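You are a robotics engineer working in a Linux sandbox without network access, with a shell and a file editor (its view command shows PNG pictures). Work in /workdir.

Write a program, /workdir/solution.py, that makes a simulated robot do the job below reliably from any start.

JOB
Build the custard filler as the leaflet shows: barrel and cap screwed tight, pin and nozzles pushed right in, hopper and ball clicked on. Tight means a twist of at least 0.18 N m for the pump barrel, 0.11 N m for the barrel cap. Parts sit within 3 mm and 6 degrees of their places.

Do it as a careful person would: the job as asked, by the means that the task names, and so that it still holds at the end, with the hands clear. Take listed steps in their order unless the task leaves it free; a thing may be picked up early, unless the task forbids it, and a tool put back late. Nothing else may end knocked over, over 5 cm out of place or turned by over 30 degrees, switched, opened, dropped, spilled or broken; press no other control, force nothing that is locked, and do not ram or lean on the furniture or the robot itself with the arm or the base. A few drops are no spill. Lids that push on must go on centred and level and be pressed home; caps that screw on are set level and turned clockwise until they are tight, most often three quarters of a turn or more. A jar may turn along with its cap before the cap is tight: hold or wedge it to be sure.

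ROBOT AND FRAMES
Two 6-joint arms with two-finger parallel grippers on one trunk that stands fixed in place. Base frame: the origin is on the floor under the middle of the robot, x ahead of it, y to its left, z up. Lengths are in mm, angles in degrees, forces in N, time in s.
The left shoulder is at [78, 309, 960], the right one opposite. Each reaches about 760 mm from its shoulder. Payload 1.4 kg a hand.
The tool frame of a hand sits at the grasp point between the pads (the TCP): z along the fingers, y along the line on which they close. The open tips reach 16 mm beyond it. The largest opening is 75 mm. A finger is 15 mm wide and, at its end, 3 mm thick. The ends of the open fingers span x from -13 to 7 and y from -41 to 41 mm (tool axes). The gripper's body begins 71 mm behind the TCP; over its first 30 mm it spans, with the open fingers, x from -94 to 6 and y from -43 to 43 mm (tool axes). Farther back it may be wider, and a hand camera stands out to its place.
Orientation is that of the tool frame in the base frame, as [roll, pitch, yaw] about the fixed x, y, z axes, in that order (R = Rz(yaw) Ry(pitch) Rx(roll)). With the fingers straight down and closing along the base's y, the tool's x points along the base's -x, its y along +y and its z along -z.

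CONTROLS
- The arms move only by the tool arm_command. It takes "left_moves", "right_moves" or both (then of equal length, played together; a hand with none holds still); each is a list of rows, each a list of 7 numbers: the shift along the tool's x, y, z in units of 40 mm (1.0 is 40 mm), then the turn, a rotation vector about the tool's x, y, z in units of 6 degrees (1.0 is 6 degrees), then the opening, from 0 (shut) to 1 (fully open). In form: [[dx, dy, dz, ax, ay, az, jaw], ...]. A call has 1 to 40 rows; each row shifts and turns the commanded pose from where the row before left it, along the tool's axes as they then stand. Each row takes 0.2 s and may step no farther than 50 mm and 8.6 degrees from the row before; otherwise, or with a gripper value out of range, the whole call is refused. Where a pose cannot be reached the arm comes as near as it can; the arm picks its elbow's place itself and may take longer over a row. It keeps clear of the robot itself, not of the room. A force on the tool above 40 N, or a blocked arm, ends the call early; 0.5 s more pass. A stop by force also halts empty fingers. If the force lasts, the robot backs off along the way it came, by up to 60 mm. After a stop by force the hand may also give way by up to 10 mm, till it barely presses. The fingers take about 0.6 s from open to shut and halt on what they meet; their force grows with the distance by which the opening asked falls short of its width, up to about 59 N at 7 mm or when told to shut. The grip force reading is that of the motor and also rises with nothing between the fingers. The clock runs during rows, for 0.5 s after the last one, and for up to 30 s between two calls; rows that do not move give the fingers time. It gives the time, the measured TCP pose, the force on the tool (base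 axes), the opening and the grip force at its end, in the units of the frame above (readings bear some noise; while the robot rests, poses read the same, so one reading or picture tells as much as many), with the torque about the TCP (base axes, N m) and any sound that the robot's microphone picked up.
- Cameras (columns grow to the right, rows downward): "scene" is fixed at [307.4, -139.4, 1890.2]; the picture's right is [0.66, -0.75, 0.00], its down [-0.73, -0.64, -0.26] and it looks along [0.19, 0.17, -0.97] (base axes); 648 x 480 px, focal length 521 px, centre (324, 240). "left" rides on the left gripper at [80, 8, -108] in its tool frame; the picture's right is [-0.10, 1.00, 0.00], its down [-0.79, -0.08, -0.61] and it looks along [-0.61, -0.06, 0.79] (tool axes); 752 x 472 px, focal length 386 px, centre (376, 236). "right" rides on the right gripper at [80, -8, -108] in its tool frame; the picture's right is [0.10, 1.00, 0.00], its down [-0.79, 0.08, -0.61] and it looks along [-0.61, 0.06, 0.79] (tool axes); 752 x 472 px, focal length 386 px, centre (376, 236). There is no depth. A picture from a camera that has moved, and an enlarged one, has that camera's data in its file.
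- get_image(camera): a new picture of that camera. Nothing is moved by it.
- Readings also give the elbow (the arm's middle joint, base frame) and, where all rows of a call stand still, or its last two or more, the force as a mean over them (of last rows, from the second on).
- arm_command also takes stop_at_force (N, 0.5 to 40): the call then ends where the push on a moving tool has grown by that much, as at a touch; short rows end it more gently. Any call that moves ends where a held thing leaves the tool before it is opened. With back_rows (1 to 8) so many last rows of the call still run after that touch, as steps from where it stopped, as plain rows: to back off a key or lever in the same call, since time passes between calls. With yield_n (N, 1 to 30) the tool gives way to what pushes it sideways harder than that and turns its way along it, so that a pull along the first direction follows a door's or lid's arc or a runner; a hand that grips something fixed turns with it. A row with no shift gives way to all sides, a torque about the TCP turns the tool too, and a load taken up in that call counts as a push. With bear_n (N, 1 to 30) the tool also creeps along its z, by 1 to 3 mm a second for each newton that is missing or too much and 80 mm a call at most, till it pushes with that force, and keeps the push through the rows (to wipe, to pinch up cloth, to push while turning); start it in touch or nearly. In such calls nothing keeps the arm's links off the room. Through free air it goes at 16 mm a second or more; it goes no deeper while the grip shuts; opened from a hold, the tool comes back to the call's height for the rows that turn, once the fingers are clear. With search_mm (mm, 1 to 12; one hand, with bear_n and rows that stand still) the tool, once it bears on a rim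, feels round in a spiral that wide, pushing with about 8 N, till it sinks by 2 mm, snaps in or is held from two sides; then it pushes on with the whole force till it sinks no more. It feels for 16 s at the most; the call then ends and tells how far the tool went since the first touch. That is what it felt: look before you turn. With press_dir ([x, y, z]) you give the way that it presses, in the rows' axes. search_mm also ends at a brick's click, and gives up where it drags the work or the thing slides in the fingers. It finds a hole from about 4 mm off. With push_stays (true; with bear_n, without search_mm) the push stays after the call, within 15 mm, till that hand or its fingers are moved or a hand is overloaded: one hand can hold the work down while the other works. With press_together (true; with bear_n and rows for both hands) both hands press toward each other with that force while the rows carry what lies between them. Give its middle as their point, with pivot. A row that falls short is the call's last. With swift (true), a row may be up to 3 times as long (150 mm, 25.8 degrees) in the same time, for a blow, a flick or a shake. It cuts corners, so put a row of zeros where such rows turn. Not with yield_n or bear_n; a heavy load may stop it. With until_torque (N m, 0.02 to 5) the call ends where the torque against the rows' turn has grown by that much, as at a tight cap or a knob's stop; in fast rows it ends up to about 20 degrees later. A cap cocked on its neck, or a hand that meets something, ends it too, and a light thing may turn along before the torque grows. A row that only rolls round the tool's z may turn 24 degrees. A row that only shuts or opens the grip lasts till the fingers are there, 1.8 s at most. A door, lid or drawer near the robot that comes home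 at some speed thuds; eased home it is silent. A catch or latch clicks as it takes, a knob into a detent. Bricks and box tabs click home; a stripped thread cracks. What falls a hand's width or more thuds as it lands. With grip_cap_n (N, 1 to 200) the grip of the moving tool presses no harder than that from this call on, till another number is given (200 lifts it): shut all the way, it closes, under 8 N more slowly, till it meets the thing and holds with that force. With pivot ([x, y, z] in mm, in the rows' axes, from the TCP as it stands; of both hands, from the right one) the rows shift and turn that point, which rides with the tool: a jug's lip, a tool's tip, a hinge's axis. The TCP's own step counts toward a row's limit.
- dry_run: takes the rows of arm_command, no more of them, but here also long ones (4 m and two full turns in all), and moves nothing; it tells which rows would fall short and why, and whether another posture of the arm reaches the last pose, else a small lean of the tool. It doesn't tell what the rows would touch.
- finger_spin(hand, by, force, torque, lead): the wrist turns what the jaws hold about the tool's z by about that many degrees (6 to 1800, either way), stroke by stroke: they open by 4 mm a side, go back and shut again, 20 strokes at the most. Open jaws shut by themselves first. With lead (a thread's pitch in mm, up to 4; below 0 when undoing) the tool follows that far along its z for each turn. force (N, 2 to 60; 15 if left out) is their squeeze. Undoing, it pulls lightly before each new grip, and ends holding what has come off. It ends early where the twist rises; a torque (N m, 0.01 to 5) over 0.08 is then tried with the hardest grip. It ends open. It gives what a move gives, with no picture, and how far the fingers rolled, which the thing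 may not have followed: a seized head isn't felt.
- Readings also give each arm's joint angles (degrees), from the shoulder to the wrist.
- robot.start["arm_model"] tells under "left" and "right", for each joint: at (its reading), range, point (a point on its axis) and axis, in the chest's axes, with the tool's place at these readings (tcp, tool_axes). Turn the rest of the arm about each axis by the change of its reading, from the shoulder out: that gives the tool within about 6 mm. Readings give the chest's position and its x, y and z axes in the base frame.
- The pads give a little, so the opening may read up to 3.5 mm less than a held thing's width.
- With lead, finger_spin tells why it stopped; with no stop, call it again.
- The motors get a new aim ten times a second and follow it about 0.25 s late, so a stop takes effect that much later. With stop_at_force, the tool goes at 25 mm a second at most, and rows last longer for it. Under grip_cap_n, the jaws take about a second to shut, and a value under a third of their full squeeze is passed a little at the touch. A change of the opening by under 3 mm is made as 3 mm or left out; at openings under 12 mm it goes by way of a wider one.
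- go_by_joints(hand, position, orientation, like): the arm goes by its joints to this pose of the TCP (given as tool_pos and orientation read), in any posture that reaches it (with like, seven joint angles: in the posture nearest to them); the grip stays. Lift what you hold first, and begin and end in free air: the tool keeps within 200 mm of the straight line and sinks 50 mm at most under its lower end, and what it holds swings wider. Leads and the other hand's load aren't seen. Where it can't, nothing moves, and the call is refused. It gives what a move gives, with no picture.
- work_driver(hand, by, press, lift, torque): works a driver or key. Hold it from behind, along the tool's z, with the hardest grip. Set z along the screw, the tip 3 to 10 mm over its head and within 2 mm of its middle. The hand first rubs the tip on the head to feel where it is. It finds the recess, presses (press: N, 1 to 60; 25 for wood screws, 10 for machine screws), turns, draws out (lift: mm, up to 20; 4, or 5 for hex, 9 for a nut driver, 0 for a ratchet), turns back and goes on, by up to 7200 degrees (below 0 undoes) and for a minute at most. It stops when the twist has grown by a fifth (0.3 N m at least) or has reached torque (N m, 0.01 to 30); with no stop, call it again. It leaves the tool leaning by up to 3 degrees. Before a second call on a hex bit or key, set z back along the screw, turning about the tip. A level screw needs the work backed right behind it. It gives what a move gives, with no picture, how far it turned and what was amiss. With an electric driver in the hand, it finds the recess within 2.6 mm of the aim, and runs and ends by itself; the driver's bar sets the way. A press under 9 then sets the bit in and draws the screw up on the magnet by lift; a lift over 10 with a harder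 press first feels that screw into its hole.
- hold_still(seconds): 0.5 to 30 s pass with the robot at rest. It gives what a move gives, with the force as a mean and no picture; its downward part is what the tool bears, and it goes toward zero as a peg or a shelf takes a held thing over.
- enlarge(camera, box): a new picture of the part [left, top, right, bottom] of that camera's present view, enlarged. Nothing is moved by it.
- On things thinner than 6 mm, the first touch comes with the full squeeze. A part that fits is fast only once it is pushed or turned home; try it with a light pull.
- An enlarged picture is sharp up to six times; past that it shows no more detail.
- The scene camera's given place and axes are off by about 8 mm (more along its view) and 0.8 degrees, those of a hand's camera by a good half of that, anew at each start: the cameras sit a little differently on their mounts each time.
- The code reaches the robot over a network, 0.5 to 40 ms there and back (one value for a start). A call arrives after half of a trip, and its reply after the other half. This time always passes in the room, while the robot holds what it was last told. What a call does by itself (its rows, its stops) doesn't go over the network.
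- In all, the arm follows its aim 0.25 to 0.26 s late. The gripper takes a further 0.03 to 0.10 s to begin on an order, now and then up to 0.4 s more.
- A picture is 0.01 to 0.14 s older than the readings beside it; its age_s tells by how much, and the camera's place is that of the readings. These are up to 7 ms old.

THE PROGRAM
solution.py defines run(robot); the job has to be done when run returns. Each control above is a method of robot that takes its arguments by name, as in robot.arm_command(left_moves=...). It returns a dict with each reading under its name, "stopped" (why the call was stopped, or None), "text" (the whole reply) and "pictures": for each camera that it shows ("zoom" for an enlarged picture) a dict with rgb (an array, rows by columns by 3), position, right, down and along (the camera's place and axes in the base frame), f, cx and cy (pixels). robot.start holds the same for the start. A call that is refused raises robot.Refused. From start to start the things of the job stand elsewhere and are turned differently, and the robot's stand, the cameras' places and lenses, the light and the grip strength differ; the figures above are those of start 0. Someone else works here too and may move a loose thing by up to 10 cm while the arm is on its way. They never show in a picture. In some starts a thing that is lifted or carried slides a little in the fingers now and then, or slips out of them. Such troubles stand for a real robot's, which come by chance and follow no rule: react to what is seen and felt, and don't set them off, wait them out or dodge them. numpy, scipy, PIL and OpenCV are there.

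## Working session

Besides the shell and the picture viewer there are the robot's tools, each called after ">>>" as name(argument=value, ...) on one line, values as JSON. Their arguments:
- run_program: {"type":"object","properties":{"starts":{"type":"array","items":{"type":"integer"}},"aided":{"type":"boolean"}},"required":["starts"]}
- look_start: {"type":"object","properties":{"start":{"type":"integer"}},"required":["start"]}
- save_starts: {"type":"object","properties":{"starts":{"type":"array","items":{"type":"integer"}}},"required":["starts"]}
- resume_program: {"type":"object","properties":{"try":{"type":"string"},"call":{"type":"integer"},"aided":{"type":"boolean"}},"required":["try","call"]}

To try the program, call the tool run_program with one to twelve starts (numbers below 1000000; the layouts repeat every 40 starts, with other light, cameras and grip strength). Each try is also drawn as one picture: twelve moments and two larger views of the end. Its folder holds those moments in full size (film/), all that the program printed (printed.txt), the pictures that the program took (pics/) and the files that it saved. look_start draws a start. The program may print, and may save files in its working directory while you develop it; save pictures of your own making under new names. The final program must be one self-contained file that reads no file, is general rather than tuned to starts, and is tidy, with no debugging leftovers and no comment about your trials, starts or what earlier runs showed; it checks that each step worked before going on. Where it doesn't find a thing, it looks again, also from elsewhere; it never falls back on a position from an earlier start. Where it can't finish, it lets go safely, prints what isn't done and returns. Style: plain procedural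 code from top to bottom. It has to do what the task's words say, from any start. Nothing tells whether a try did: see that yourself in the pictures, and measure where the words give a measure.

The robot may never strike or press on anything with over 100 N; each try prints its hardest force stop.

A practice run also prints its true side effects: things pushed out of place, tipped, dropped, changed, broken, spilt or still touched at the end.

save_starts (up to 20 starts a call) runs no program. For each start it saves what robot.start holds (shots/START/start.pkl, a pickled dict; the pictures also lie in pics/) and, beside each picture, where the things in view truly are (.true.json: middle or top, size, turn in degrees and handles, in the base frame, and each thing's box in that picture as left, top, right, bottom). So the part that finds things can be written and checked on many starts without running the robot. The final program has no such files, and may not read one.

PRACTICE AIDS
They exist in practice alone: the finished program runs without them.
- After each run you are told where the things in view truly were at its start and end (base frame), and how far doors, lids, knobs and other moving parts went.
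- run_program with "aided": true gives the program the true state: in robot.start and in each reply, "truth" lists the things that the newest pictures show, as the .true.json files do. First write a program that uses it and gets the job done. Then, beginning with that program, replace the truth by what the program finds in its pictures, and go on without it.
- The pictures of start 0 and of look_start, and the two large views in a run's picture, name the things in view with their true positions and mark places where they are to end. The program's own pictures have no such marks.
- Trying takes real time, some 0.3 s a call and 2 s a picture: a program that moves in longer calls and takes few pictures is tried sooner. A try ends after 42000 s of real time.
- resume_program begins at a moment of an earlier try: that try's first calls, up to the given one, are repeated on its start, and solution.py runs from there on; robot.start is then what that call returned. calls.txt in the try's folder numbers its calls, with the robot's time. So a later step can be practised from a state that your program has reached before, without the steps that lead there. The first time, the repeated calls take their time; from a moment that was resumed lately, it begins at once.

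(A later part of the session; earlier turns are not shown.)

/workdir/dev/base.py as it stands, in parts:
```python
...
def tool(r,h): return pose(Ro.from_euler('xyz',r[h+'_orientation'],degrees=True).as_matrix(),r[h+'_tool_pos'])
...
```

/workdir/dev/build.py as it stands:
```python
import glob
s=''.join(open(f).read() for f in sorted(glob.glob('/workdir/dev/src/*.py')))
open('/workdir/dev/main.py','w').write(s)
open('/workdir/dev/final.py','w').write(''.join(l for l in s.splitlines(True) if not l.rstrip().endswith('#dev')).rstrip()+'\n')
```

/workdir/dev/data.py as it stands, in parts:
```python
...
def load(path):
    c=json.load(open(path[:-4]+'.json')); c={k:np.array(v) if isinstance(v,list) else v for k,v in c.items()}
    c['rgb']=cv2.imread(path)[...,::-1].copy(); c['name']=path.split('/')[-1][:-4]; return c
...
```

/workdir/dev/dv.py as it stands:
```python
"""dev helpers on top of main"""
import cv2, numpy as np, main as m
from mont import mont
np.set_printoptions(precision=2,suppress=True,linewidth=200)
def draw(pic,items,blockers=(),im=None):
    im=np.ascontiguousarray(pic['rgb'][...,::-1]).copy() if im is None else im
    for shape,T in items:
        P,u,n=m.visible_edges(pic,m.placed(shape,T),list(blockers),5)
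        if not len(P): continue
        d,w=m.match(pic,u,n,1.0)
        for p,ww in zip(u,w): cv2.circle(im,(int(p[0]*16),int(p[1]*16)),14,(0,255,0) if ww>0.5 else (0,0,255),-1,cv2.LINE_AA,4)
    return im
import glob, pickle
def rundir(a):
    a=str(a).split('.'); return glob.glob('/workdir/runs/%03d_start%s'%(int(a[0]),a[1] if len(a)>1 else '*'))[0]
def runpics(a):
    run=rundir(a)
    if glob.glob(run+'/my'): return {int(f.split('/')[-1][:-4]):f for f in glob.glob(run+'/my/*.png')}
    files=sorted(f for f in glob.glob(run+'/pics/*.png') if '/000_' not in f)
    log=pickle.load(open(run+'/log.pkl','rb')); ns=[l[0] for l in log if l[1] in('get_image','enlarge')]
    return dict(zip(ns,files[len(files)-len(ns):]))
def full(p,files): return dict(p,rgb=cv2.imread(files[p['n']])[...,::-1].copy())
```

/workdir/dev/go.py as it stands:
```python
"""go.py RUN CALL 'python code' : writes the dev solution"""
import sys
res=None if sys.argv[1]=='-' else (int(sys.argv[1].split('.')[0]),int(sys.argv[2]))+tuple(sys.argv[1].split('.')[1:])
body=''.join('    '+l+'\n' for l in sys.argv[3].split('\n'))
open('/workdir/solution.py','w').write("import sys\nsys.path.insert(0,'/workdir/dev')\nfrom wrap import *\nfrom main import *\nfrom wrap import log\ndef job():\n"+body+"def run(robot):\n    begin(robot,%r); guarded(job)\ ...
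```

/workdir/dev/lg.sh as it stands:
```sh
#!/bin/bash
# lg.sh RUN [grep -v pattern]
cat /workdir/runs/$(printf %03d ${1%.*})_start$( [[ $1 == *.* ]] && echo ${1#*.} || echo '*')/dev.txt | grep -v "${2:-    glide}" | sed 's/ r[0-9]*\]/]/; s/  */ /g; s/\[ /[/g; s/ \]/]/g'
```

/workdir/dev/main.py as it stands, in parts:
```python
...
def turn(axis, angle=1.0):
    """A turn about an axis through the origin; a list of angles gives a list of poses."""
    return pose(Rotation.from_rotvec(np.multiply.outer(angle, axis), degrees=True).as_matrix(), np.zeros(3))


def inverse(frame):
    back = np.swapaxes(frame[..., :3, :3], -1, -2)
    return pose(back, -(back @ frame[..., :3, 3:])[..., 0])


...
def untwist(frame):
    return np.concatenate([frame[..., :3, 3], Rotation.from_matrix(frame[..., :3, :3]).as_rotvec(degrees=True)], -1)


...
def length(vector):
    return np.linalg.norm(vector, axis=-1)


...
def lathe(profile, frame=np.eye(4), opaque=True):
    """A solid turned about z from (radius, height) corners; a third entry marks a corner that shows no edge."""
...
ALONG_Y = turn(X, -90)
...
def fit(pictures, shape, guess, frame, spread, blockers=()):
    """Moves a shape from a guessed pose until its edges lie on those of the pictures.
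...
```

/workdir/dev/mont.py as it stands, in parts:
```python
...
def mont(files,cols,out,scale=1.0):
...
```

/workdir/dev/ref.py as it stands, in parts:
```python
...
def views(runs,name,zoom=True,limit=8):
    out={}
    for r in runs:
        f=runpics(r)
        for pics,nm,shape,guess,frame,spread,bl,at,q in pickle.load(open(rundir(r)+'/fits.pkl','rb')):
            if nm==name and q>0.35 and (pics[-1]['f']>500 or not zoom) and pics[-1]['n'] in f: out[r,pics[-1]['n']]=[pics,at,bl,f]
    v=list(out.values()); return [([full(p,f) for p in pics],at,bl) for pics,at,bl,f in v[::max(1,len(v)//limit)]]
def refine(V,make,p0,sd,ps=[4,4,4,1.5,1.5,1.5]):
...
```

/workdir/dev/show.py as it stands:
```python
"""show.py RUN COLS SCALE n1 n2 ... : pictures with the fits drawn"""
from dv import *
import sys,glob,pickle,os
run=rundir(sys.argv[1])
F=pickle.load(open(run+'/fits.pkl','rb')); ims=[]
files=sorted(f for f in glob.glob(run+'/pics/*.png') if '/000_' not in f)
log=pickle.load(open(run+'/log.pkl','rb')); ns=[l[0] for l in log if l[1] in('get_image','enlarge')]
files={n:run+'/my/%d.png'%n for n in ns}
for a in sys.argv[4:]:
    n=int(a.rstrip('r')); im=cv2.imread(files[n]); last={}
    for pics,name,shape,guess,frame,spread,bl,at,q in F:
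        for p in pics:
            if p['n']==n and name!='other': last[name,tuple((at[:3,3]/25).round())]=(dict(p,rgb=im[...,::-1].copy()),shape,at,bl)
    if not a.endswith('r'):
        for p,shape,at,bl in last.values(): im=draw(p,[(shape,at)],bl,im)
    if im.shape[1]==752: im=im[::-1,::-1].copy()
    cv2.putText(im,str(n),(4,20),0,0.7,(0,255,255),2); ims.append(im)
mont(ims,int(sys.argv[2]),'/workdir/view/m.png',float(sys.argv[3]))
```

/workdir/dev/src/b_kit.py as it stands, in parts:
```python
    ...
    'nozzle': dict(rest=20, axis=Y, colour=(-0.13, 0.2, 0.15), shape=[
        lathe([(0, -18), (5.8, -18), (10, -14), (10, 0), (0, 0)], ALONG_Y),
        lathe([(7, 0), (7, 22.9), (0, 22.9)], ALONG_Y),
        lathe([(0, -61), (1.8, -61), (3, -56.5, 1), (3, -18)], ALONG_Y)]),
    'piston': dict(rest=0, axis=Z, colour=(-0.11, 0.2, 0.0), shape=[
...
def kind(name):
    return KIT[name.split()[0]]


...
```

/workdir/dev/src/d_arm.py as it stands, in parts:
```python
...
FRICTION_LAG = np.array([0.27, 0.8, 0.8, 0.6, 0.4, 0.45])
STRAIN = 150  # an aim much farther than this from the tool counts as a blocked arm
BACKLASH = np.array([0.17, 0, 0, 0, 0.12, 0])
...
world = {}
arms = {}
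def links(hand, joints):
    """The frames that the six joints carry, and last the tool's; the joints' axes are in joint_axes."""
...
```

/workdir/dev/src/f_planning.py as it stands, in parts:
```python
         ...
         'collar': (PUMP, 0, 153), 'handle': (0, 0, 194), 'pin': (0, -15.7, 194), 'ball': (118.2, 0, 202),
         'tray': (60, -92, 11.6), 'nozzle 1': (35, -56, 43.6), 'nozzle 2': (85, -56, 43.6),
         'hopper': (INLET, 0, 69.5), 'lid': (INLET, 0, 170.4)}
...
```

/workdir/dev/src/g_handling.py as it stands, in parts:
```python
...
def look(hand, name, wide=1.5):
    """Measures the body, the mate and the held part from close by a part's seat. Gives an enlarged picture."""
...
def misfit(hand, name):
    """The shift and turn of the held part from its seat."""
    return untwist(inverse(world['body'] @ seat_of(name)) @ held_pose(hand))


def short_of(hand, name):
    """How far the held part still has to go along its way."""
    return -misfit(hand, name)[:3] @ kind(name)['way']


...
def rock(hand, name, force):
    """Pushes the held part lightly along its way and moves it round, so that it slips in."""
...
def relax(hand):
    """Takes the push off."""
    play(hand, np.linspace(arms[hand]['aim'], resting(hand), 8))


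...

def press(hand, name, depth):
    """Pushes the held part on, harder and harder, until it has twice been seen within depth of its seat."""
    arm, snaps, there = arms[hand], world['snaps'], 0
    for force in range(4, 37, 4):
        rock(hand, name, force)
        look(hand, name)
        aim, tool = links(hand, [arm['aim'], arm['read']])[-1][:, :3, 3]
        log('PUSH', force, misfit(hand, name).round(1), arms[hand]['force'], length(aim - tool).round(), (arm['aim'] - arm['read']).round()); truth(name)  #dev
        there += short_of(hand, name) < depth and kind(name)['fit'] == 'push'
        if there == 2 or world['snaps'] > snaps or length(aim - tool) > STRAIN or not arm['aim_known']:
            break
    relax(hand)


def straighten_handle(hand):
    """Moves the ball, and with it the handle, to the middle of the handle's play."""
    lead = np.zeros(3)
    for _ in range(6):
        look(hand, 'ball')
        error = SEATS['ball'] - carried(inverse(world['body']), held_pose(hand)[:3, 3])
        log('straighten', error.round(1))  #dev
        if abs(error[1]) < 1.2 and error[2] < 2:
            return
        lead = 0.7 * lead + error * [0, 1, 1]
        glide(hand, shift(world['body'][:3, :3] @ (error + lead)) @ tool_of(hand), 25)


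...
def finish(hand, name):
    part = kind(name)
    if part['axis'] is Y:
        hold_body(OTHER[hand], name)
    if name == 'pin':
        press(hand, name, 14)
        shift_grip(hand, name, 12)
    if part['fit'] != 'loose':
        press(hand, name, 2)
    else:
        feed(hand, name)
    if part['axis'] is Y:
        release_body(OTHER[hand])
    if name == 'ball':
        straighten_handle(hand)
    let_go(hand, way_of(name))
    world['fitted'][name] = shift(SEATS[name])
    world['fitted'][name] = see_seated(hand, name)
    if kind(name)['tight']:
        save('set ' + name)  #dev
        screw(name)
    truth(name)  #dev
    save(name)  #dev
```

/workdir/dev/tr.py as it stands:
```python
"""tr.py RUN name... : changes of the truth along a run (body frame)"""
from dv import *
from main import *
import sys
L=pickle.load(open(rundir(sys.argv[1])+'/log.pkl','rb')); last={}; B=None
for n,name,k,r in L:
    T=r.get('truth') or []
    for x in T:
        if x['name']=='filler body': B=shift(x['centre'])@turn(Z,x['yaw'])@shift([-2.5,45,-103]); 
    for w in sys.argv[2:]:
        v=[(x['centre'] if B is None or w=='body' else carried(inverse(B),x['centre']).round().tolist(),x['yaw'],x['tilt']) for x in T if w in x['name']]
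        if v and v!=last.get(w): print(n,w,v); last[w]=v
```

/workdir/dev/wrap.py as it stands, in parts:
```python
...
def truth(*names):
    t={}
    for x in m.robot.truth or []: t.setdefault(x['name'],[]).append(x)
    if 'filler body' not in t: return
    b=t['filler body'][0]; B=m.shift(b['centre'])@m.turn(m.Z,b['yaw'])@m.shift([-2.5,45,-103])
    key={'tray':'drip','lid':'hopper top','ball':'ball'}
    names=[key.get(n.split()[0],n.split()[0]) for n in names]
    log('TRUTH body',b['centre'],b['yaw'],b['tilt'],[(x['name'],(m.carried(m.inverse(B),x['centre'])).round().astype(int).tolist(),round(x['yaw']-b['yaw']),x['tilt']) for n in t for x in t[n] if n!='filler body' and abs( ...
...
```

View /workdir/view/m.png

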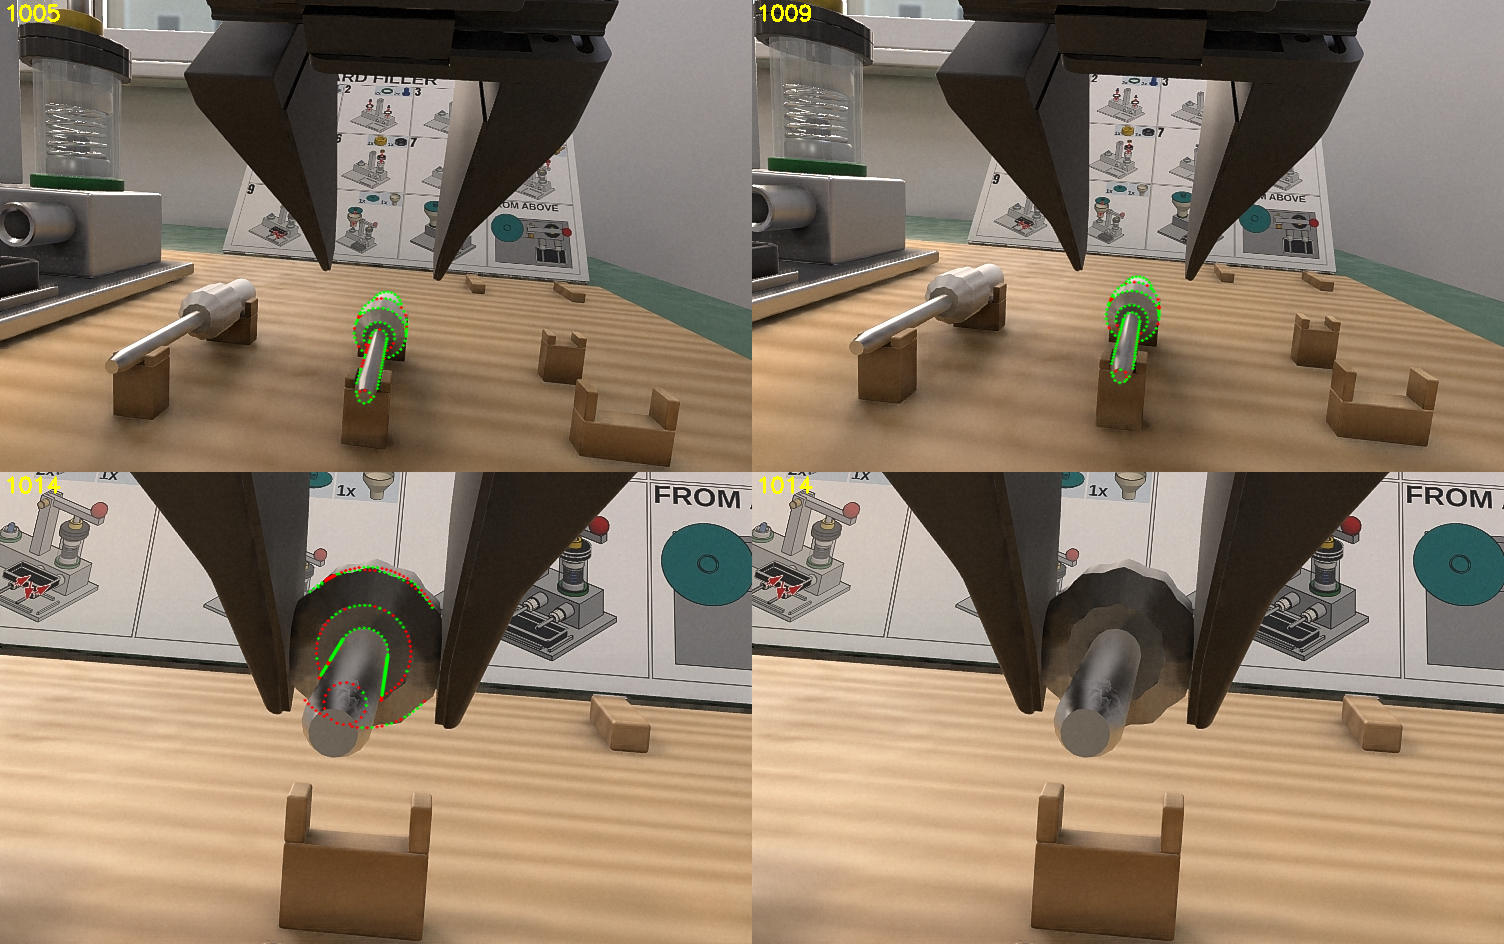

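```bash
cd /workdir/dev; cat > t6.py <<'E'
from ref import *
def make(a,ya,r,yb,rs,tip,rt,yt,st,ys):
    return [lathe([(0,ya),(a,ya),(r,yb),(r,0),(0,0)],ALONG_Y),lathe([(st,0),(st,ys),(0,ys)],ALONG_Y),lathe([(0,tip),(rt,tip),(rs,yt),(rs,ya)],ALONG_Y)]
p0=[5.8,-18,9.9,-14,3,-61,2,-56.5,7,22.9]
V=views([20],'nozzle',limit=6); print(len(V))
F=runpics(40); FT=pickle.load(open(rundir(40)+'/fits.pkl','rb')); seen=set()
for pics,nm,shape,guess,frame,spread,bl,at,q in FT:
    n=pics[-1]['n']
    if nm=='nozzle' and n not in seen and n in (1005,1009,1014,1018,1029,1059,1068):
        seen.add(n); ps=[full(p,F) for p in pics]; tool=ps[0]['hand'][0]['frame']
        if n==1014: g0=inverse(tool)@guess
        if n in(1018,1029,1059): guess=tool@g0
        R=[fit(ps,make(*p0),guess@turn(X,k),frame,[1,.5,1,.7,1,.7],bl) for k in (-2,0,2,4,6)]
        print(n,[(round(q,2),*untwist(inverse(guess)@a)[1:4].round(1).tolist()) for a,q in R]); V.append((ps,max(R,key=lambda r:r[1])[0],bl))
ims=refine(V,make,p0,[.5,.5,.2,.5,.2,.5,.5,1,.2,.3],[1,1,1,1.5,1.5,1.5])
mont(ims[:2]+ims[-5:-1],2,'/workdir/view/m.png',0.9)
E
python3 t6.py
```

```text
2
1005 [(np.float64(0.6), 1.0, 1.4, -1.1), (np.float64(0.6), 1.4, 1.4, -0.9), (np.float64(0.6), 1.8, 1.3, -0.7), (np.float64(0.55), 1.6, 1.5, 0.5), (np.float64(0.49), 1.5, 2.2, 3.4)]
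1009 [(np.float64(0.66), -0.3, 0.0, -0.3), (np.float64(0.66), 0.0, -0.0, -0.2), (np.float64(0.66), 0.3, -0.0, 0.0), (np.float64(0.66), 0.6, -0.1, 0.2), (np.float64(0.52), 0.3, 0.8, 3.5)]
1014 [(np.float64(0.59), -1.4, 0.6, -0.4), (np.float64(0.59), -1.3, 0.6, -0.3), (np.float64(0.59), -1.2, 0.6, -0.3), (np.float64(0.59), -1.2, 0.6, -0.3), (np.float64(0.31), -1.5, 2.0, 4.0)]
1018 [(np.float64(0.55), -1.0, 0.5, -0.4), (np.float64(0.55), -0.9, 0.5, -0.4), (np.float64(0.55), -0.9, 0.6, -0.3), (np.float64(0.55), -0.7, 0.6, -0.3), (np.float64(0.36), -1.5, 1.4, 2.2)]
1029 [(np.float64(0.59), -1.5, 0.7, -0.4), (np.float64(0.59), -1.5, 0.6, -0.3), (np.float64(0.59), -1.4, 0.7, -0.3), (np.float64(0.59), -1.3, 0.7, -0.3), (np.float64(0.33), -1.0, 2.7, 6.2)]
1059 [(np.float64(0.63), -1.6, 0.5, -1.6), (np.float64(0.63), -1.5, 0.5, -1.5), (np.float64(0.63), -1.4, 0.5, -1.5), (np.float64(0.39), -1.7, 2.6, 4.7), (np.float64(0.34), -1.5, 3.2, 7.1)]
1068 [(np.float64(0.5), -0.2, -2.0, -1.4), (np.float64(0.57), -0.5, -1.1, 1.4), (np.float64(0.64), -0.9, -0.8, 2.5), (np.float64(0.64), -0.8, -0.8, 2.6), (np.float64(0.64), -0.8, -0.8, 2.6)]
[  5.88 -18.11   9.78 -14.03   3.05 -60.57   2.02 -56.32   7.    22.49] sd [0.02 0.13 0.03 0.12 0.01 0.23 0.02 0.23 0.05 0.18] q [0.59 0.59 0.61 0.67 0.64 0.59 0.63 0.66 0.66]
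```

View /workdir/view/m.png

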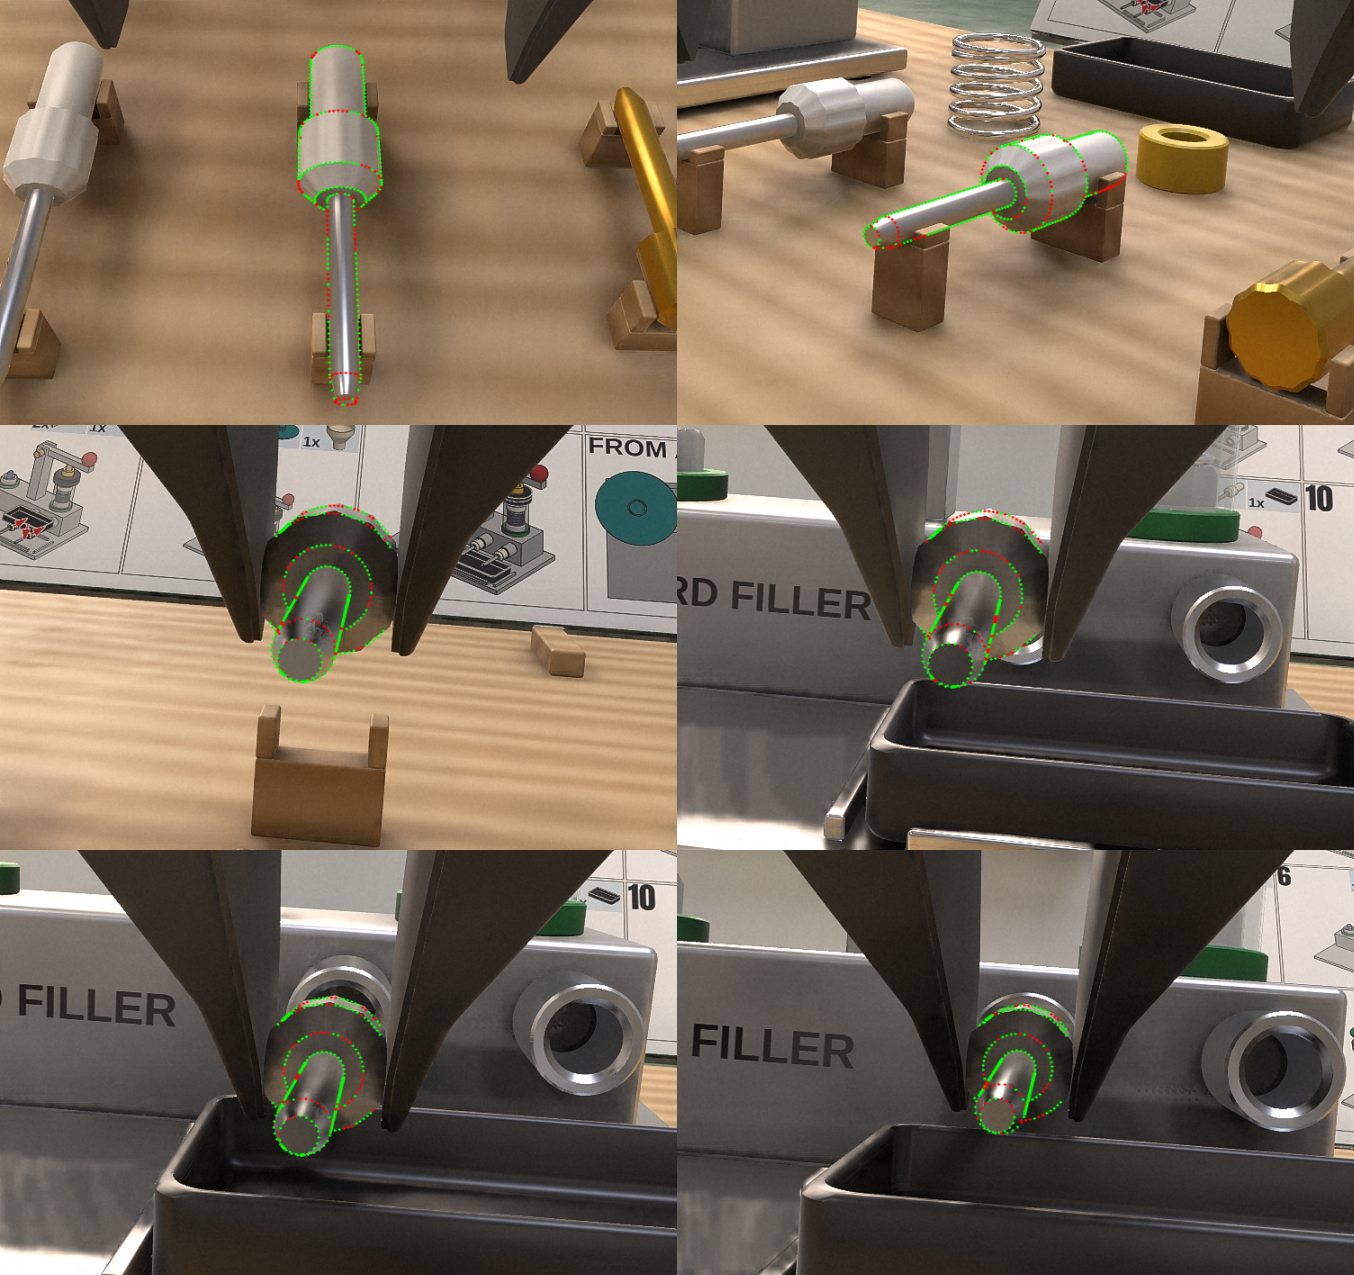

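```bash
cd /workdir/dev; python3 - <<'E'
p='src/b_kit.py'; s=open(p).read()
s=s.replace("""        lathe([(0, -18), (5.8, -18), (10, -14), (10, 0), (0, 0)], ALONG_Y),
        lathe([(7, 0), (7, 22.9), (0, 22.9)], ALONG_Y),
        lathe([(0, -61), (1.8, -61), (3, -56.5, 1), (3, -18)], ALONG_Y)]),""","""        lathe([(0, -18.1), (5.9, -18.1), (9.8, -14), (9.8, 0), (0, 0)], ALONG_Y),
        lathe([(7, 0), (7, 22.5), (0, 22.5)], ALONG_Y),
        lathe([(0, -60.6), (2, -60.6), (3.05, -56.3), (3.05, -18.1)], ALONG_Y)]),""")
open(p,'w').write(s)
p='src/d_arm.py'; s=open(p).read()
s=s.replace("STRAIN = 150 ","STRAIN = 172 ")
open(p,'w').write(s)
p='src/f_planning.py'; s=open(p).read()
s=s.replace("'tray': (60, -92, 11.6)","'tray': (60, -92, 12)")
open(p,'w').write(s)
p='src/g_handling.py'; s=open(p).read()
old=s[s.index('def press('):s.index('def straighten_handle')]
new='''def press(hand, name, depth, advance=1.0):
    """Pushes the held part on, harder and harder. Tells whether it has snapped in or, if it is a plain push fit,
    has come within depth of its seat and then gone on by less than advance."""
    arm, snaps, force, left, home = arms[hand], world['snaps'], 4, 99, False
    for _ in range(12):
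        rock(hand, name, force)
        look(hand, name)
        left, last = short_of(hand, name), left
        aim, tool = links(hand, [arm['aim'], arm['read']])[-1][:, :3, 3]
        log('PUSH', force, misfit(hand, name).round(1), arms[hand]['force'], length(aim - tool).round(), (arm['aim'] - arm['read']).round()); truth(name)  #dev
        home = world['snaps'] > snaps if kind(name)['fit'] == 'snap' else left < depth and last - left < advance
        if home or not arm['aim_known']:
            break
        force = min(force + 4, force * STRAIN / length(aim - tool), 36)
    relax(hand)
    return home


'''
s=s.replace(old,new)
s=s.replace("press(hand, name, 14)","press(hand, name, 14, 99)").replace("press(hand, name, 2)","press(hand, name, 3.5)")
open(p,'w').write(s)
E
python3 build.py; python3 go.py 40 1068 "put_in('nozzle 2')
put_in('hopper')
put_in('lid')"
```

```text
(no output)
```

>>> resume_program(try="040_start0", call=1068, aided=true)

```text
start 0: the program ran to its end; ended at 1591 s after 135 calls; force stops 0; side effects: cf hopper is still touched; picture: runs/041_start0/film.png
truly, at the start (base frame, mm): filler body middle [510.0, 40.0, 855.0], turned -91.0 degrees; valve cone middle [428.0, 288.0, 764.0], turned -91.0 degrees; seal ring middle [429.0, 448.0, 763.0], turned -91.0 degrees; valve cone middle [427.0, 228.0, 764.0], turned -91.0 degrees; seal ring middle [428.0, 363.0, 763.0], turned -91.0 degrees; return spring middle [558.0, -153.0, 767.0], turned -91.0 degrees; piston middle [517.0, 258.0, 788.0], turned -91.0 degrees; dose collar middle [558.0, -223.0, 759.0], turned -91.0 degrees; pump handle middle [642.0, -334.0, 776.0], turned -91.0 degrees; pivot pin middle [460.0, -307.0, 772.0], turned -91.0 degrees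; drip catcher middle [643.0, -184.0, 761.0], turned -91.0 degrees; filling nozzle middle [458.0, -162.0, 772.0], turned -91.0 degrees; filling nozzle middle [458.0, -232.0, 772.0], turned -91.0 degrees; hopper top middle [628.0, 276.0, 767.0], turned -91.0 degrees; pump barrel middle [519.0, 438.0, 789.0], turned -91.0 degrees; barrel cap middle [518.0, 348.0, 761.0], turned -91.0 degrees
truly, at the end (base frame, mm): filler body middle [513.0, 40.0, 855.0], turned -90.0 degrees; valve cone middle [557.0, -27.0, 834.0], turned -27.0 degrees; seal ring middle [557.0, -27.0, 818.0], turned -153.0 degrees; valve cone middle [559.0, 123.0, 834.0], turned -97.0 degrees; seal ring middle [559.0, 122.0, 818.0], turned -160.0 degrees; return spring middle [556.0, -27.0, 849.0], turned -69.0 degrees; piston middle [558.0, -27.0, 900.0], turned -98.0 degrees; dose collar middle [558.0, -27.0, 912.0], turned -87.0 degrees; pump handle middle [557.0, -16.0, 953.0], turned -91.0 degrees; pivot pin middle [553.0, 43.0, 945.0], turned -89.0 degrees; drip catcher middle [465.0, -18.0, 773.0], turned -90.0 degrees; filling nozzle middle [483.0, -42.0, 796.0], turned -90.0 degrees; filling nozzle middle [482.0, 8.0, 795.0], turned -91.0 degrees; hopper top middle [629.0, 277.0, 767.0], turned -91.0 degrees; pump barrel middle [558.0, -28.0, 859.0], turned -112.0 degrees; barrel cap middle [558.0, -28.0, 896.0], turned -73.0 degrees
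press
    look(hand, name)
    ~~~~^^^^^^^^^^^^
  File "/workdir/dev/main.py", line 1308, in look
    raise Trouble('the %s has left the fingers' % name)
main.Trouble: the hopper has left the fingers
```

```bash
cd /workdir/dev; ./lg.sh 41 "    glide\|  fit [bo]\|trim\|TRUTH\|rock" | cut -c1-200 | grep -v "fit nozzle"; python3 tr.py 41 'custard hopper' nozzle | tail -32 | cut -c1-150
```

```text
[1068 1404s] grasp nozzle 2 right tilt 46 1.12 1.05
[1079 1417s] pick miss [-0.3 0.7 -0.8 -0.1 0.1 -0.1]
[1080 1418s] gap 18.2 for 19.8 [0. -0.3 -0.2 0.1 -0.1 -0.1]
[1087 1425s] look nozzle 2 [-2.5 -90.9 23.6 -0. 0.1 -0.1] None
[1093 1430s] look nozzle 2 [-1.6 -33.1 1. -7.9 0.4 0.3] None
[1094 1433s] dip 0 [0. -21.1 1. -9.1 -0.3 0.5] inside 19
[1095 1434s] wipe [-0. -19.3 4.5 -8.7 -0.1 0.1]
[1096 1437s] straight [-0.5 -19.2 1.1 -1.5 -0.7 0.6]
[1100 1442s] look nozzle 2 [0.2 -18.9 -0.6 -0.4 -0.8 0.5] None
[1100 1442s] STATE entered nozzle 2
[1100 1442s] hold left ((-40, -60, 12), 40, 42) 1.09 [22. 39. 107. -4. 70. -23.]
[1104 1454s] holding [14.5 -2.3 6.3 0.3 1.6 -0.4] [1.3 -1.6 27.7]
[1108 1459s] look nozzle 2 [0.2 -18.8 -0.4 -0.4 -0.5 0.4] None
[1108 1459s] PUSH 4 [0.2 -18.8 -0.4 -0.4 -0.5 0.4] [-5.17 -0.46 0.5] 29.0 [-1. 0. -1. -4. 2. -0.]
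[1112 1465s] look nozzle 2 [0.2 -17.6 0.1 -0.4 -0.4 0.2] None
[1112 1465s] PUSH 8 [0.2 -17.6 0.1 -0.4 -0.4 0.2] [-7.93 -0.45 -0.12] 55.0 [-2. -0. -2. -7. 3. -0.]
[1116 1471s] look nozzle 2 [0.3 -14.6 -0.1 -0.1 -0.1 -0.] None
[1116 1471s] PUSH 12 [0.3 -14.6 -0.1 -0.1 -0.1 -0.] [-10.64 0.2 -1.32] 81.0 [-2. -1. -3. -11. 5. -0.]
[1120 1478s] look nozzle 2 [0.3 -6.8 -0.2 0.5 0.3 -0.3] None
[1120 1478s] PUSH 16 [0.3 -6.8 -0.2 0.5 0.3 -0.3] [-11.97 0.39 -3.56] 106.0 [-3. -2. -4. -13. 7. -0.]
[1124 1484s] look nozzle 2 [0.3 1.2 0.1 -0.1 0.4 -0.1] None
[1124 1484s] PUSH 20 [0.3 1.2 0.1 -0.1 0.4 -0.1] [-15.11 0.88 -3.07] 132.0 [-3. -2. -5. -16. 9. -0.]
[1128 1490s] look nozzle 2 [0.2 1.5 -0.3 -0.1 0.2 0.1] None
[1128 1490s] PUSH 24 [0.2 1.5 -0.3 -0.1 0.2 0.1] [-25.16 -1.01 -0.57] 164.0 [-5. -2. -6. -22. 11. -0.]
[1137 1504s] look nozzle 2 None
[1137 1504s] SEATED nozzle 2 0.67 [0.3 -0.3 -0.1 -0.3 0. -0.]
[1137 1504s] STATE nozzle 2
[1137 1504s] grasp hopper left tilt 38 1.12 1.12
[1144 1518s] fit hopper [1144] q 0.82 d [-0.8 9.2 -2.1 0.5 0.5 -0.]
[1148 1521s] fit hopper [1148] q 0.82 d [-0.1 -0.1 0.1 0.1 0. 0.]
[1149 1523s] pick miss [2.2 -0.1 1.5 -0.1 0. 0.3]
[1150 1525s] gap 3.4 for 3.2 [2.5 0.1 2.2 -0.1 0. 0.4]
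[1153 1527s] fit hopper [1153] q 0.77 d [1.3 1. -0. 1.5 -0.2 -0.5]
[1157 1532s] fit hopper [1157] q 0.74 d [0.7 0.8 1.8 -0. -1.1 -0.1]
[1157 1532s] look hopper [8.4 -47.2 50.5 -0.4 0.9 -0.1] None
[1163 1538s] fit hopper [1163] q 0.73 d [-0.1 0.7 0.1 0. -0. 0.]
[1163 1538s] look hopper [-2.7 -5.5 13.1 -1.1 0.2 -0.5] None
[1168 1542s] fit hopper [1168] q 0.73 d [-0. 0.8 -0. 0. -0. 0.1]
[1168 1542s] look hopper [0.3 -1. 22. -0.6 0.7 -0.6] None
[1172 1548s] dip 0 [-0.6 -1.3 5. -1.6 1.1 -0.6] inside 8.5
[1175 1549s] fit hopper [1175] q 0.78 d [-0.1 0.7 0.1 0.2 -0.2 -0.1]
[1175 1549s] look hopper [-0.4 -1.1 5.9 -1.1 0.6 -0.7] None
[1175 1549s] STATE entered hopper
[1179 1555s] fit hopper [1179] q 0.73 d [-0.3 0.6 0.2 0.6 -0.8 -0.6]
[1179 1555s] look hopper [-0. 0.4 1.7 0.8 -0.6 -0.4] None
[1179 1555s] PUSH 4 [-0. 0.4 1.7 0.8 -0.6 -0.4] [-1.53 0.33 3.89] 26.0 [0. 1. 1. 2. 0. -0.]
[1183 1561s] fit hopper [1183] q 0.78 d [-0.1 0.4 0.1 0.5 -0. -0.4]
[1183 1561s] look hopper [-0.2 0.5 1.5 0.1 -0.5 -0.4] None
[1183 1561s] PUSH 8 [-0.2 0.5 1.5 0.1 -0.5 -0.4] [-2.68 0.73 7.99] 58.0 [0. 3. 2. 5. 1. -1.]
[1187 1567s] fit hopper [1187] q 0.76 d [-0.3 0.2 0.1 1.2 -0.1 -1.]
[1187 1567s] look hopper [-1. 0.2 0.1 0.2 -1.1 -0.3] None
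[1187 1567s] PUSH 12 [-1. 0.2 0.1 0.2 -1.1 -0.3] [-0.86 0.1 13.12] 80.0 [0. 5. 3. 7. 1. -1.]
[1191 1573s] fit hopper [1191] q 0.77 d [-0.2 0. 0.1 0.8 0. -0.7]
[1191 1573s] look hopper [-1.2 0.3 0. 0.3 -0.7 -0.6] None
[1191 1573s] PUSH 16 [-1.2 0.3 0. 0.3 -0.7 -0.6] [-0.87 -0.02 17.74] 105.0 [0. 6. 4. 10. 1. -2.]
[1195 1579s] fit hopper [1195] q 0.78 d [-0.1 -0. -0. 0.9 -0. -0.7]
[1195 1579s] look hopper [-1.4 0.4 0.1 0.1 -0.5 -0.6] None
[1195 1579s] PUSH 20 [-1.4 0.4 0.1 0.1 -0.5 -0.6] [-2.22 0.27 20.39] 126.0 [-0. 8. 5. 12. 0. -2.]
[1199 1585s] fit hopper [1199] q 0.78 d [-0.1 -0.2 -0. 1.3 -0. -0.9]
[1199 1585s] look hopper [-1.3 0.4 0.1 0.4 -0.8 -0.5] None
[1199 1585s] PUSH 24 [-1.3 0.4 0.1 0.4 -0.8 -0.5] [0.24 -0.59 24.04] 145.0 [-0. 9. 6. 15. -0. -2.]
[1203 1591s] fit hopper [1203] q 0.78 d [-0.5 -0.4 -0. 3.2 0.1 -2.5]
[1203 1591s] Traceback (most recent call last):
 File "/workdir/dev/wrap.py", line 68, in guarded
 try: f()
 ~^^
 File "solution.py", line 8, in job
 put_in('hopper')
 ~~~~~~^^^^^^^^^^
 File "/workdir/dev/main.py", line 1547, in put_in
 finish(bring(name), name)
 ~~~~~~^^^^^^^^^^^^^^^^^^^
 File "/workdir/dev/main.py", line 1558, in finish
 press(hand, name, 3.5)
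 ~~~~~^^^^^^^^^^^^^^^^^
 File "/workdir/dev/main.py", line 1445, in press
 look(hand, name)
 ~~~~^^^^^^^^^^^^
 File "/workdir/dev/main.py", line 1308, in look
 raise Trouble('the %s has left the fingers' % name)
main.Trouble: the hopper has left the fingers

1069 custard hopper [([-387.0, 66.0, 54.0], -91.0, 0)]
1069 nozzle [([35.0, -75.0, 43.0], -91.0, 93)]
1074 nozzle [([205.0, -94.0, 20.0], -91.0, 90), ([35.0, -75.0, 43.0], -91.0, 93)]
1080 nozzle [([205.0, -93.0, 20.0], -91.0, 90), ([35.0, -75.0, 43.0], -91.0, 93)]
1081 nozzle [([205.0, -93.0, 45.0], -91.0, 90), ([35.0, -75.0, 43.0], -91.0, 93)]
1082 nozzle [([204.0, -93.0, 45.0], -91.0, 90), ([35.0, -75.0, 43.0], -91.0, 93)]
1084 nozzle [([84.0, -165.0, 68.0], -91.0, 90), ([35.0, -75.0, 43.0], -91.0, 93)]
1085 nozzle [([84.0, -165.0, 67.0], -91.0, 90), ([35.0, -75.0, 43.0], -91.0, 93)]
1088 nozzle [([85.0, -118.0, 46.0], -91.0, 90), ([35.0, -75.0, 43.0], -91.0, 93)]
1089 nozzle [([84.0, -118.0, 49.0], -91.0, 82), ([35.0, -75.0, 43.0], -91.0, 93)]
1090 nozzle [([84.0, -107.0, 48.0], -91.0, 82), ([35.0, -75.0, 43.0], -91.0, 93)]
1094 nozzle [([85.0, -95.0, 48.0], -91.0, 81), ([35.0, -75.0, 43.0], -91.0, 93)]
1095 nozzle [([85.0, -94.0, 50.0], -91.0, 81), ([35.0, -75.0, 43.0], -91.0, 93)]
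1096 nozzle [([85.0, -94.0, 45.0], -90.0, 88), ([35.0, -75.0, 43.0], -91.0, 93)]
1097 nozzle [([85.0, -93.0, 44.0], -90.0, 89), ([35.0, -75.0, 43.0], -91.0, 93)]
1102 nozzle [([85.0, -93.0, 44.0], -90.0, 90), ([35.0, -75.0, 43.0], -91.0, 93)]
1105 nozzle [([85.0, -93.0, 44.0], -90.0, 89), ([35.0, -75.0, 43.0], -91.0, 93)]
1109 nozzle [([85.0, -91.0, 44.0], -90.0, 90), ([35.0, -75.0, 43.0], -91.0, 92)]
1113 nozzle [([85.0, -89.0, 44.0], -90.0, 90), ([35.0, -75.0, 43.0], -91.0, 92)]
1117 nozzle [([85.0, -82.0, 44.0], -91.0, 91), ([35.0, -75.0, 43.0], -91.0, 92)]
1118 nozzle [([85.0, -82.0, 44.0], -91.0, 90), ([35.0, -76.0, 43.0], -91.0, 92)]
1121 nozzle [([84.0, -75.0, 44.0], -91.0, 90), ([34.0, -77.0, 43.0], -91.0, 92)]
1125 nozzle [([84.0, -75.0, 44.0], -90.0, 90), ([34.0, -77.0, 43.0], -91.0, 92)]
1129 nozzle [([84.0, -75.0, 44.0], -90.0, 90), ([34.0, -76.0, 43.0], -91.0, 92)]
```

```bash
cd /workdir/dev; python3 tr.py 41 'custard hopper' | tail -12 | cut -c1-150; python3 - <<'E'
import pickle
L=pickle.load(open('/workdir/runs/041_start0/log.pkl','rb'))
for n,name,k,r in L:
    if 1170<n and name=='arm_command': print(n,r.get('heard'),r['left_finger_gap'],r['left_grasp_force'],r['left_force'],r['left_ft_torque'],r['stopped'])
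print([x for x in L[-1][3]['truth'] if 'hopper' in x['name']])
E
python3 show.py 41 2 1.0 1162 1168r 1187r 1203r
```

```text
1069 custard hopper [([-387.0, 66.0, 54.0], -91.0, 0)]
1171 None 3.1 32.1 [0.0, -0.6, -0.3] [0.08, 0.05, 0.02] None
1172 None 3.1 31.8 [-0.4, -0.8, 0.5] [0.05, 0.0, 0.02] None
1176 None 3.1 32.2 [-1.6, 0.9, 4.1] [-0.17, 0.1, 0.01] None
1180 None 3.4 32.1 [-3.7, 1.2, 8.0] [-0.33, -0.14, -0.02] None
1184 None 3.6 34.4 [-0.6, -0.1, 13.3] [-0.49, -0.04, -0.02] None
1188 None 3.9 35.4 [-0.6, 0.8, 17.7] [-0.7, -0.07, -0.06] None
1192 None 4.4 38.5 [-3.0, -0.3, 20.6] [-0.93, -0.31, -0.06] None
1196 None 4.9 37.6 [1.4, -1.9, 24.8] [-1.0, 0.02, -0.02] None
1200 None 6.5 35.7 [-1.5, -0.6, 27.4] [-1.13, -0.29, -0.01] None
[{'name': 'hopper top', 'centre': [629.0, 277.0, 767.0], 'size': [108.0, 108.0, 30.0], 'yaw': -91.0, 'tilt': 0, 'foot_top_z': [752.0, 782.0]}]
```

View /workdir/view/m.png

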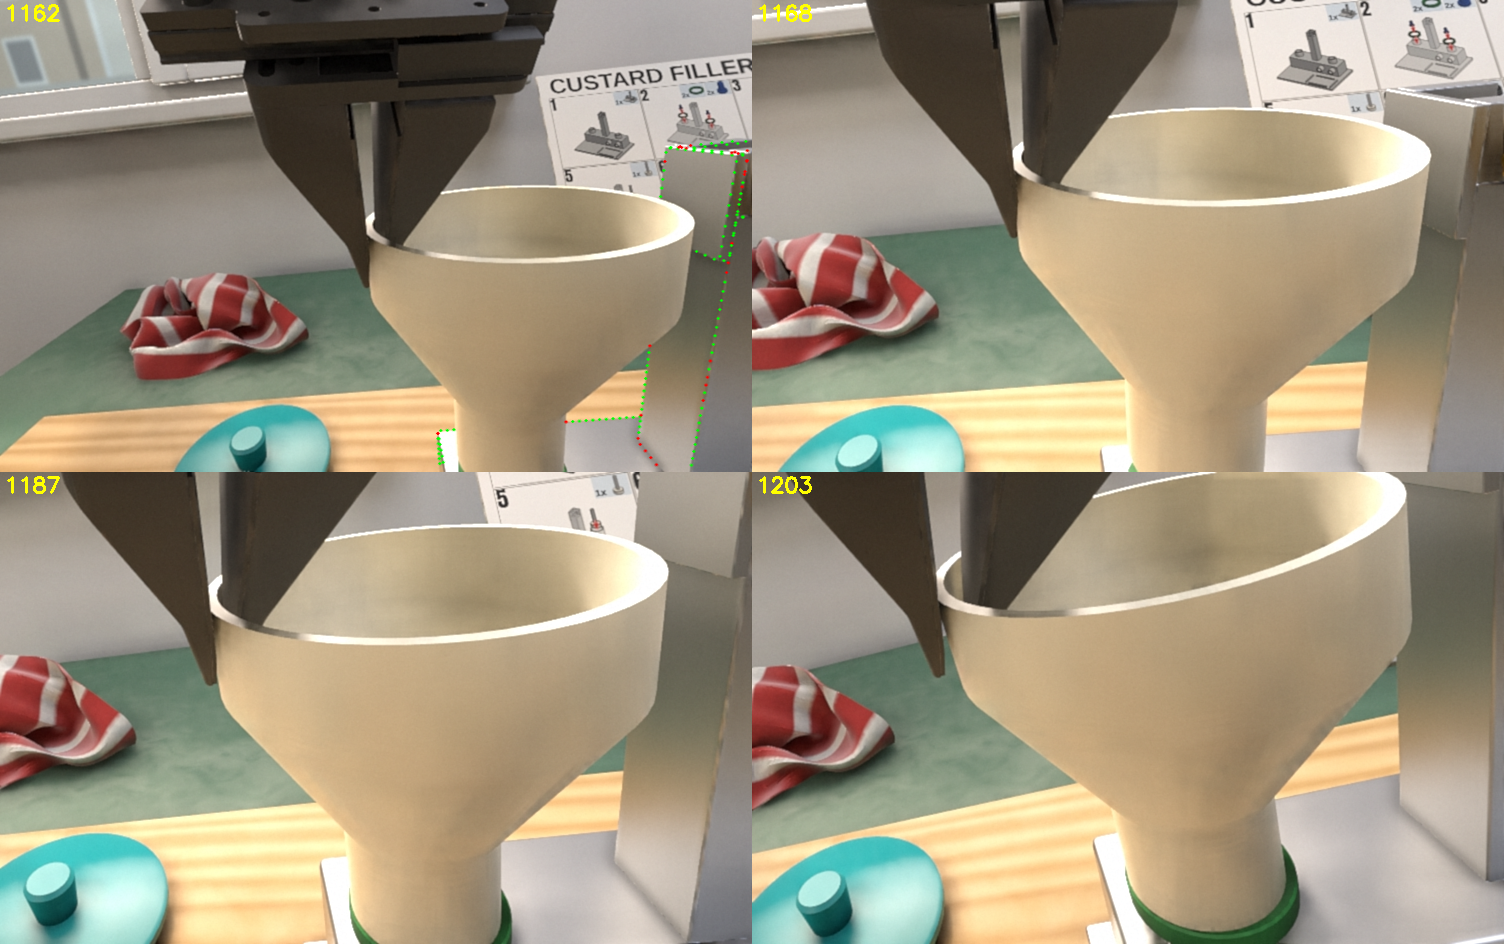

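```bash
cd /workdir/dev; python3 - <<'E'
import pickle
for run in ('039','041'):
  L=pickle.load(open('/workdir/runs/%s_start0/log.pkl'%run,'rb'))
  for n,name,k,r in L:
    if r.get('heard'): print(run,n,name,r.get('heard'))
print([ (n,name,list(r)) for n,name,k,r in L if n in(1185,1186)])
print([r['text'] for n,name,k,r in L if n==1184][0][:1500])
E
ls ../runs/041_start0; cat ../runs/041_start0/printed.txt | tail -5; tail -5 ../runs/041_start0/calls.txt; python3 -c "
import cv2
im=cv2.imread('/workdir/view/leaf.png'); print(im.shape)"
```

```text
[(1185, 'hold_still', ['stopped', 'text', 'time', 'left_tool_pos', 'left_orientation', 'left_force', 'left_mean force', 'left_ft_torque', 'left_finger_gap', 'left_grasp_force', 'left_joint angles', 'left_elbow', 'right_tool_pos', 'right_orientation', 'right_force', 'right_mean force', 'right_ft_torque', 'right_finger_gap', 'right_grasp_force', 'right_joint angles', 'right_elbow', 'chest position', 'chest axes', 'truth']), (1186, 'get_image', ['stopped', 'text', 'taken', 'truth'])]
time: 1566.0
left_tool_pos: [550.6, 172.7, 919.2]
left_orientation: [172.5, 35.2, -179.0]
left_force: [-0.6, -0.1, 13.3]
left_ft_torque: [-0.49, -0.04, -0.02]
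left_finger_gap: 3.6
left_grasp_force: 34.4
left_joint angles: [19.2, 34.4, 0.0, 77.4, 37.0, 108.6, 17.3]
left_elbow: [220.0, 243.9, 1178.0]
right_tool_pos: [276.9, -373.0, 1035.7]
right_orientation: [179.1, 12.1, 159.8]
right_force: [1.2, -0.2, 0.2]
right_ft_torque: [-0.06, -0.04, -0.04]
right_finger_gap: 29.4
right_grasp_force: 0.0
right_joint angles: [-19.3, -9.5, 0.0, 99.6, 77.8, 89.2, 0.8]
right_elbow: [37.9, -291.8, 1220.1]
left joints allow a turn about the tool's z of: [140.0, -100.0]
chest position: [-0.2, -0.1, 960.0]
chest axes: [[1.0, 0.0, 0.0003], [0.0, 1.0, 0.0001], [-0.0003, -0.0001, 1.0]]
calls.txt
dev.txt
film
film.png
fits.pkl
log.pkl
my
pics
printed.txt
solution.py
state_1100.pkl
state_1137.pkl
state_1175.pkl
    ~~~~^^^^^^^^^^^^
  File "/workdir/dev/main.py", line 1308, in look
    raise Trouble('the %s has left the fingers' % name)
main.Trouble: the hopper has left the fingers

1199 1585.0 s enlarge
1200 1589.9 s arm_command
1201 1591.0 s hold_still
1202 1591.0 s get_image
1203 1591.0 s enlarge
(1395, 1902, 3)
```

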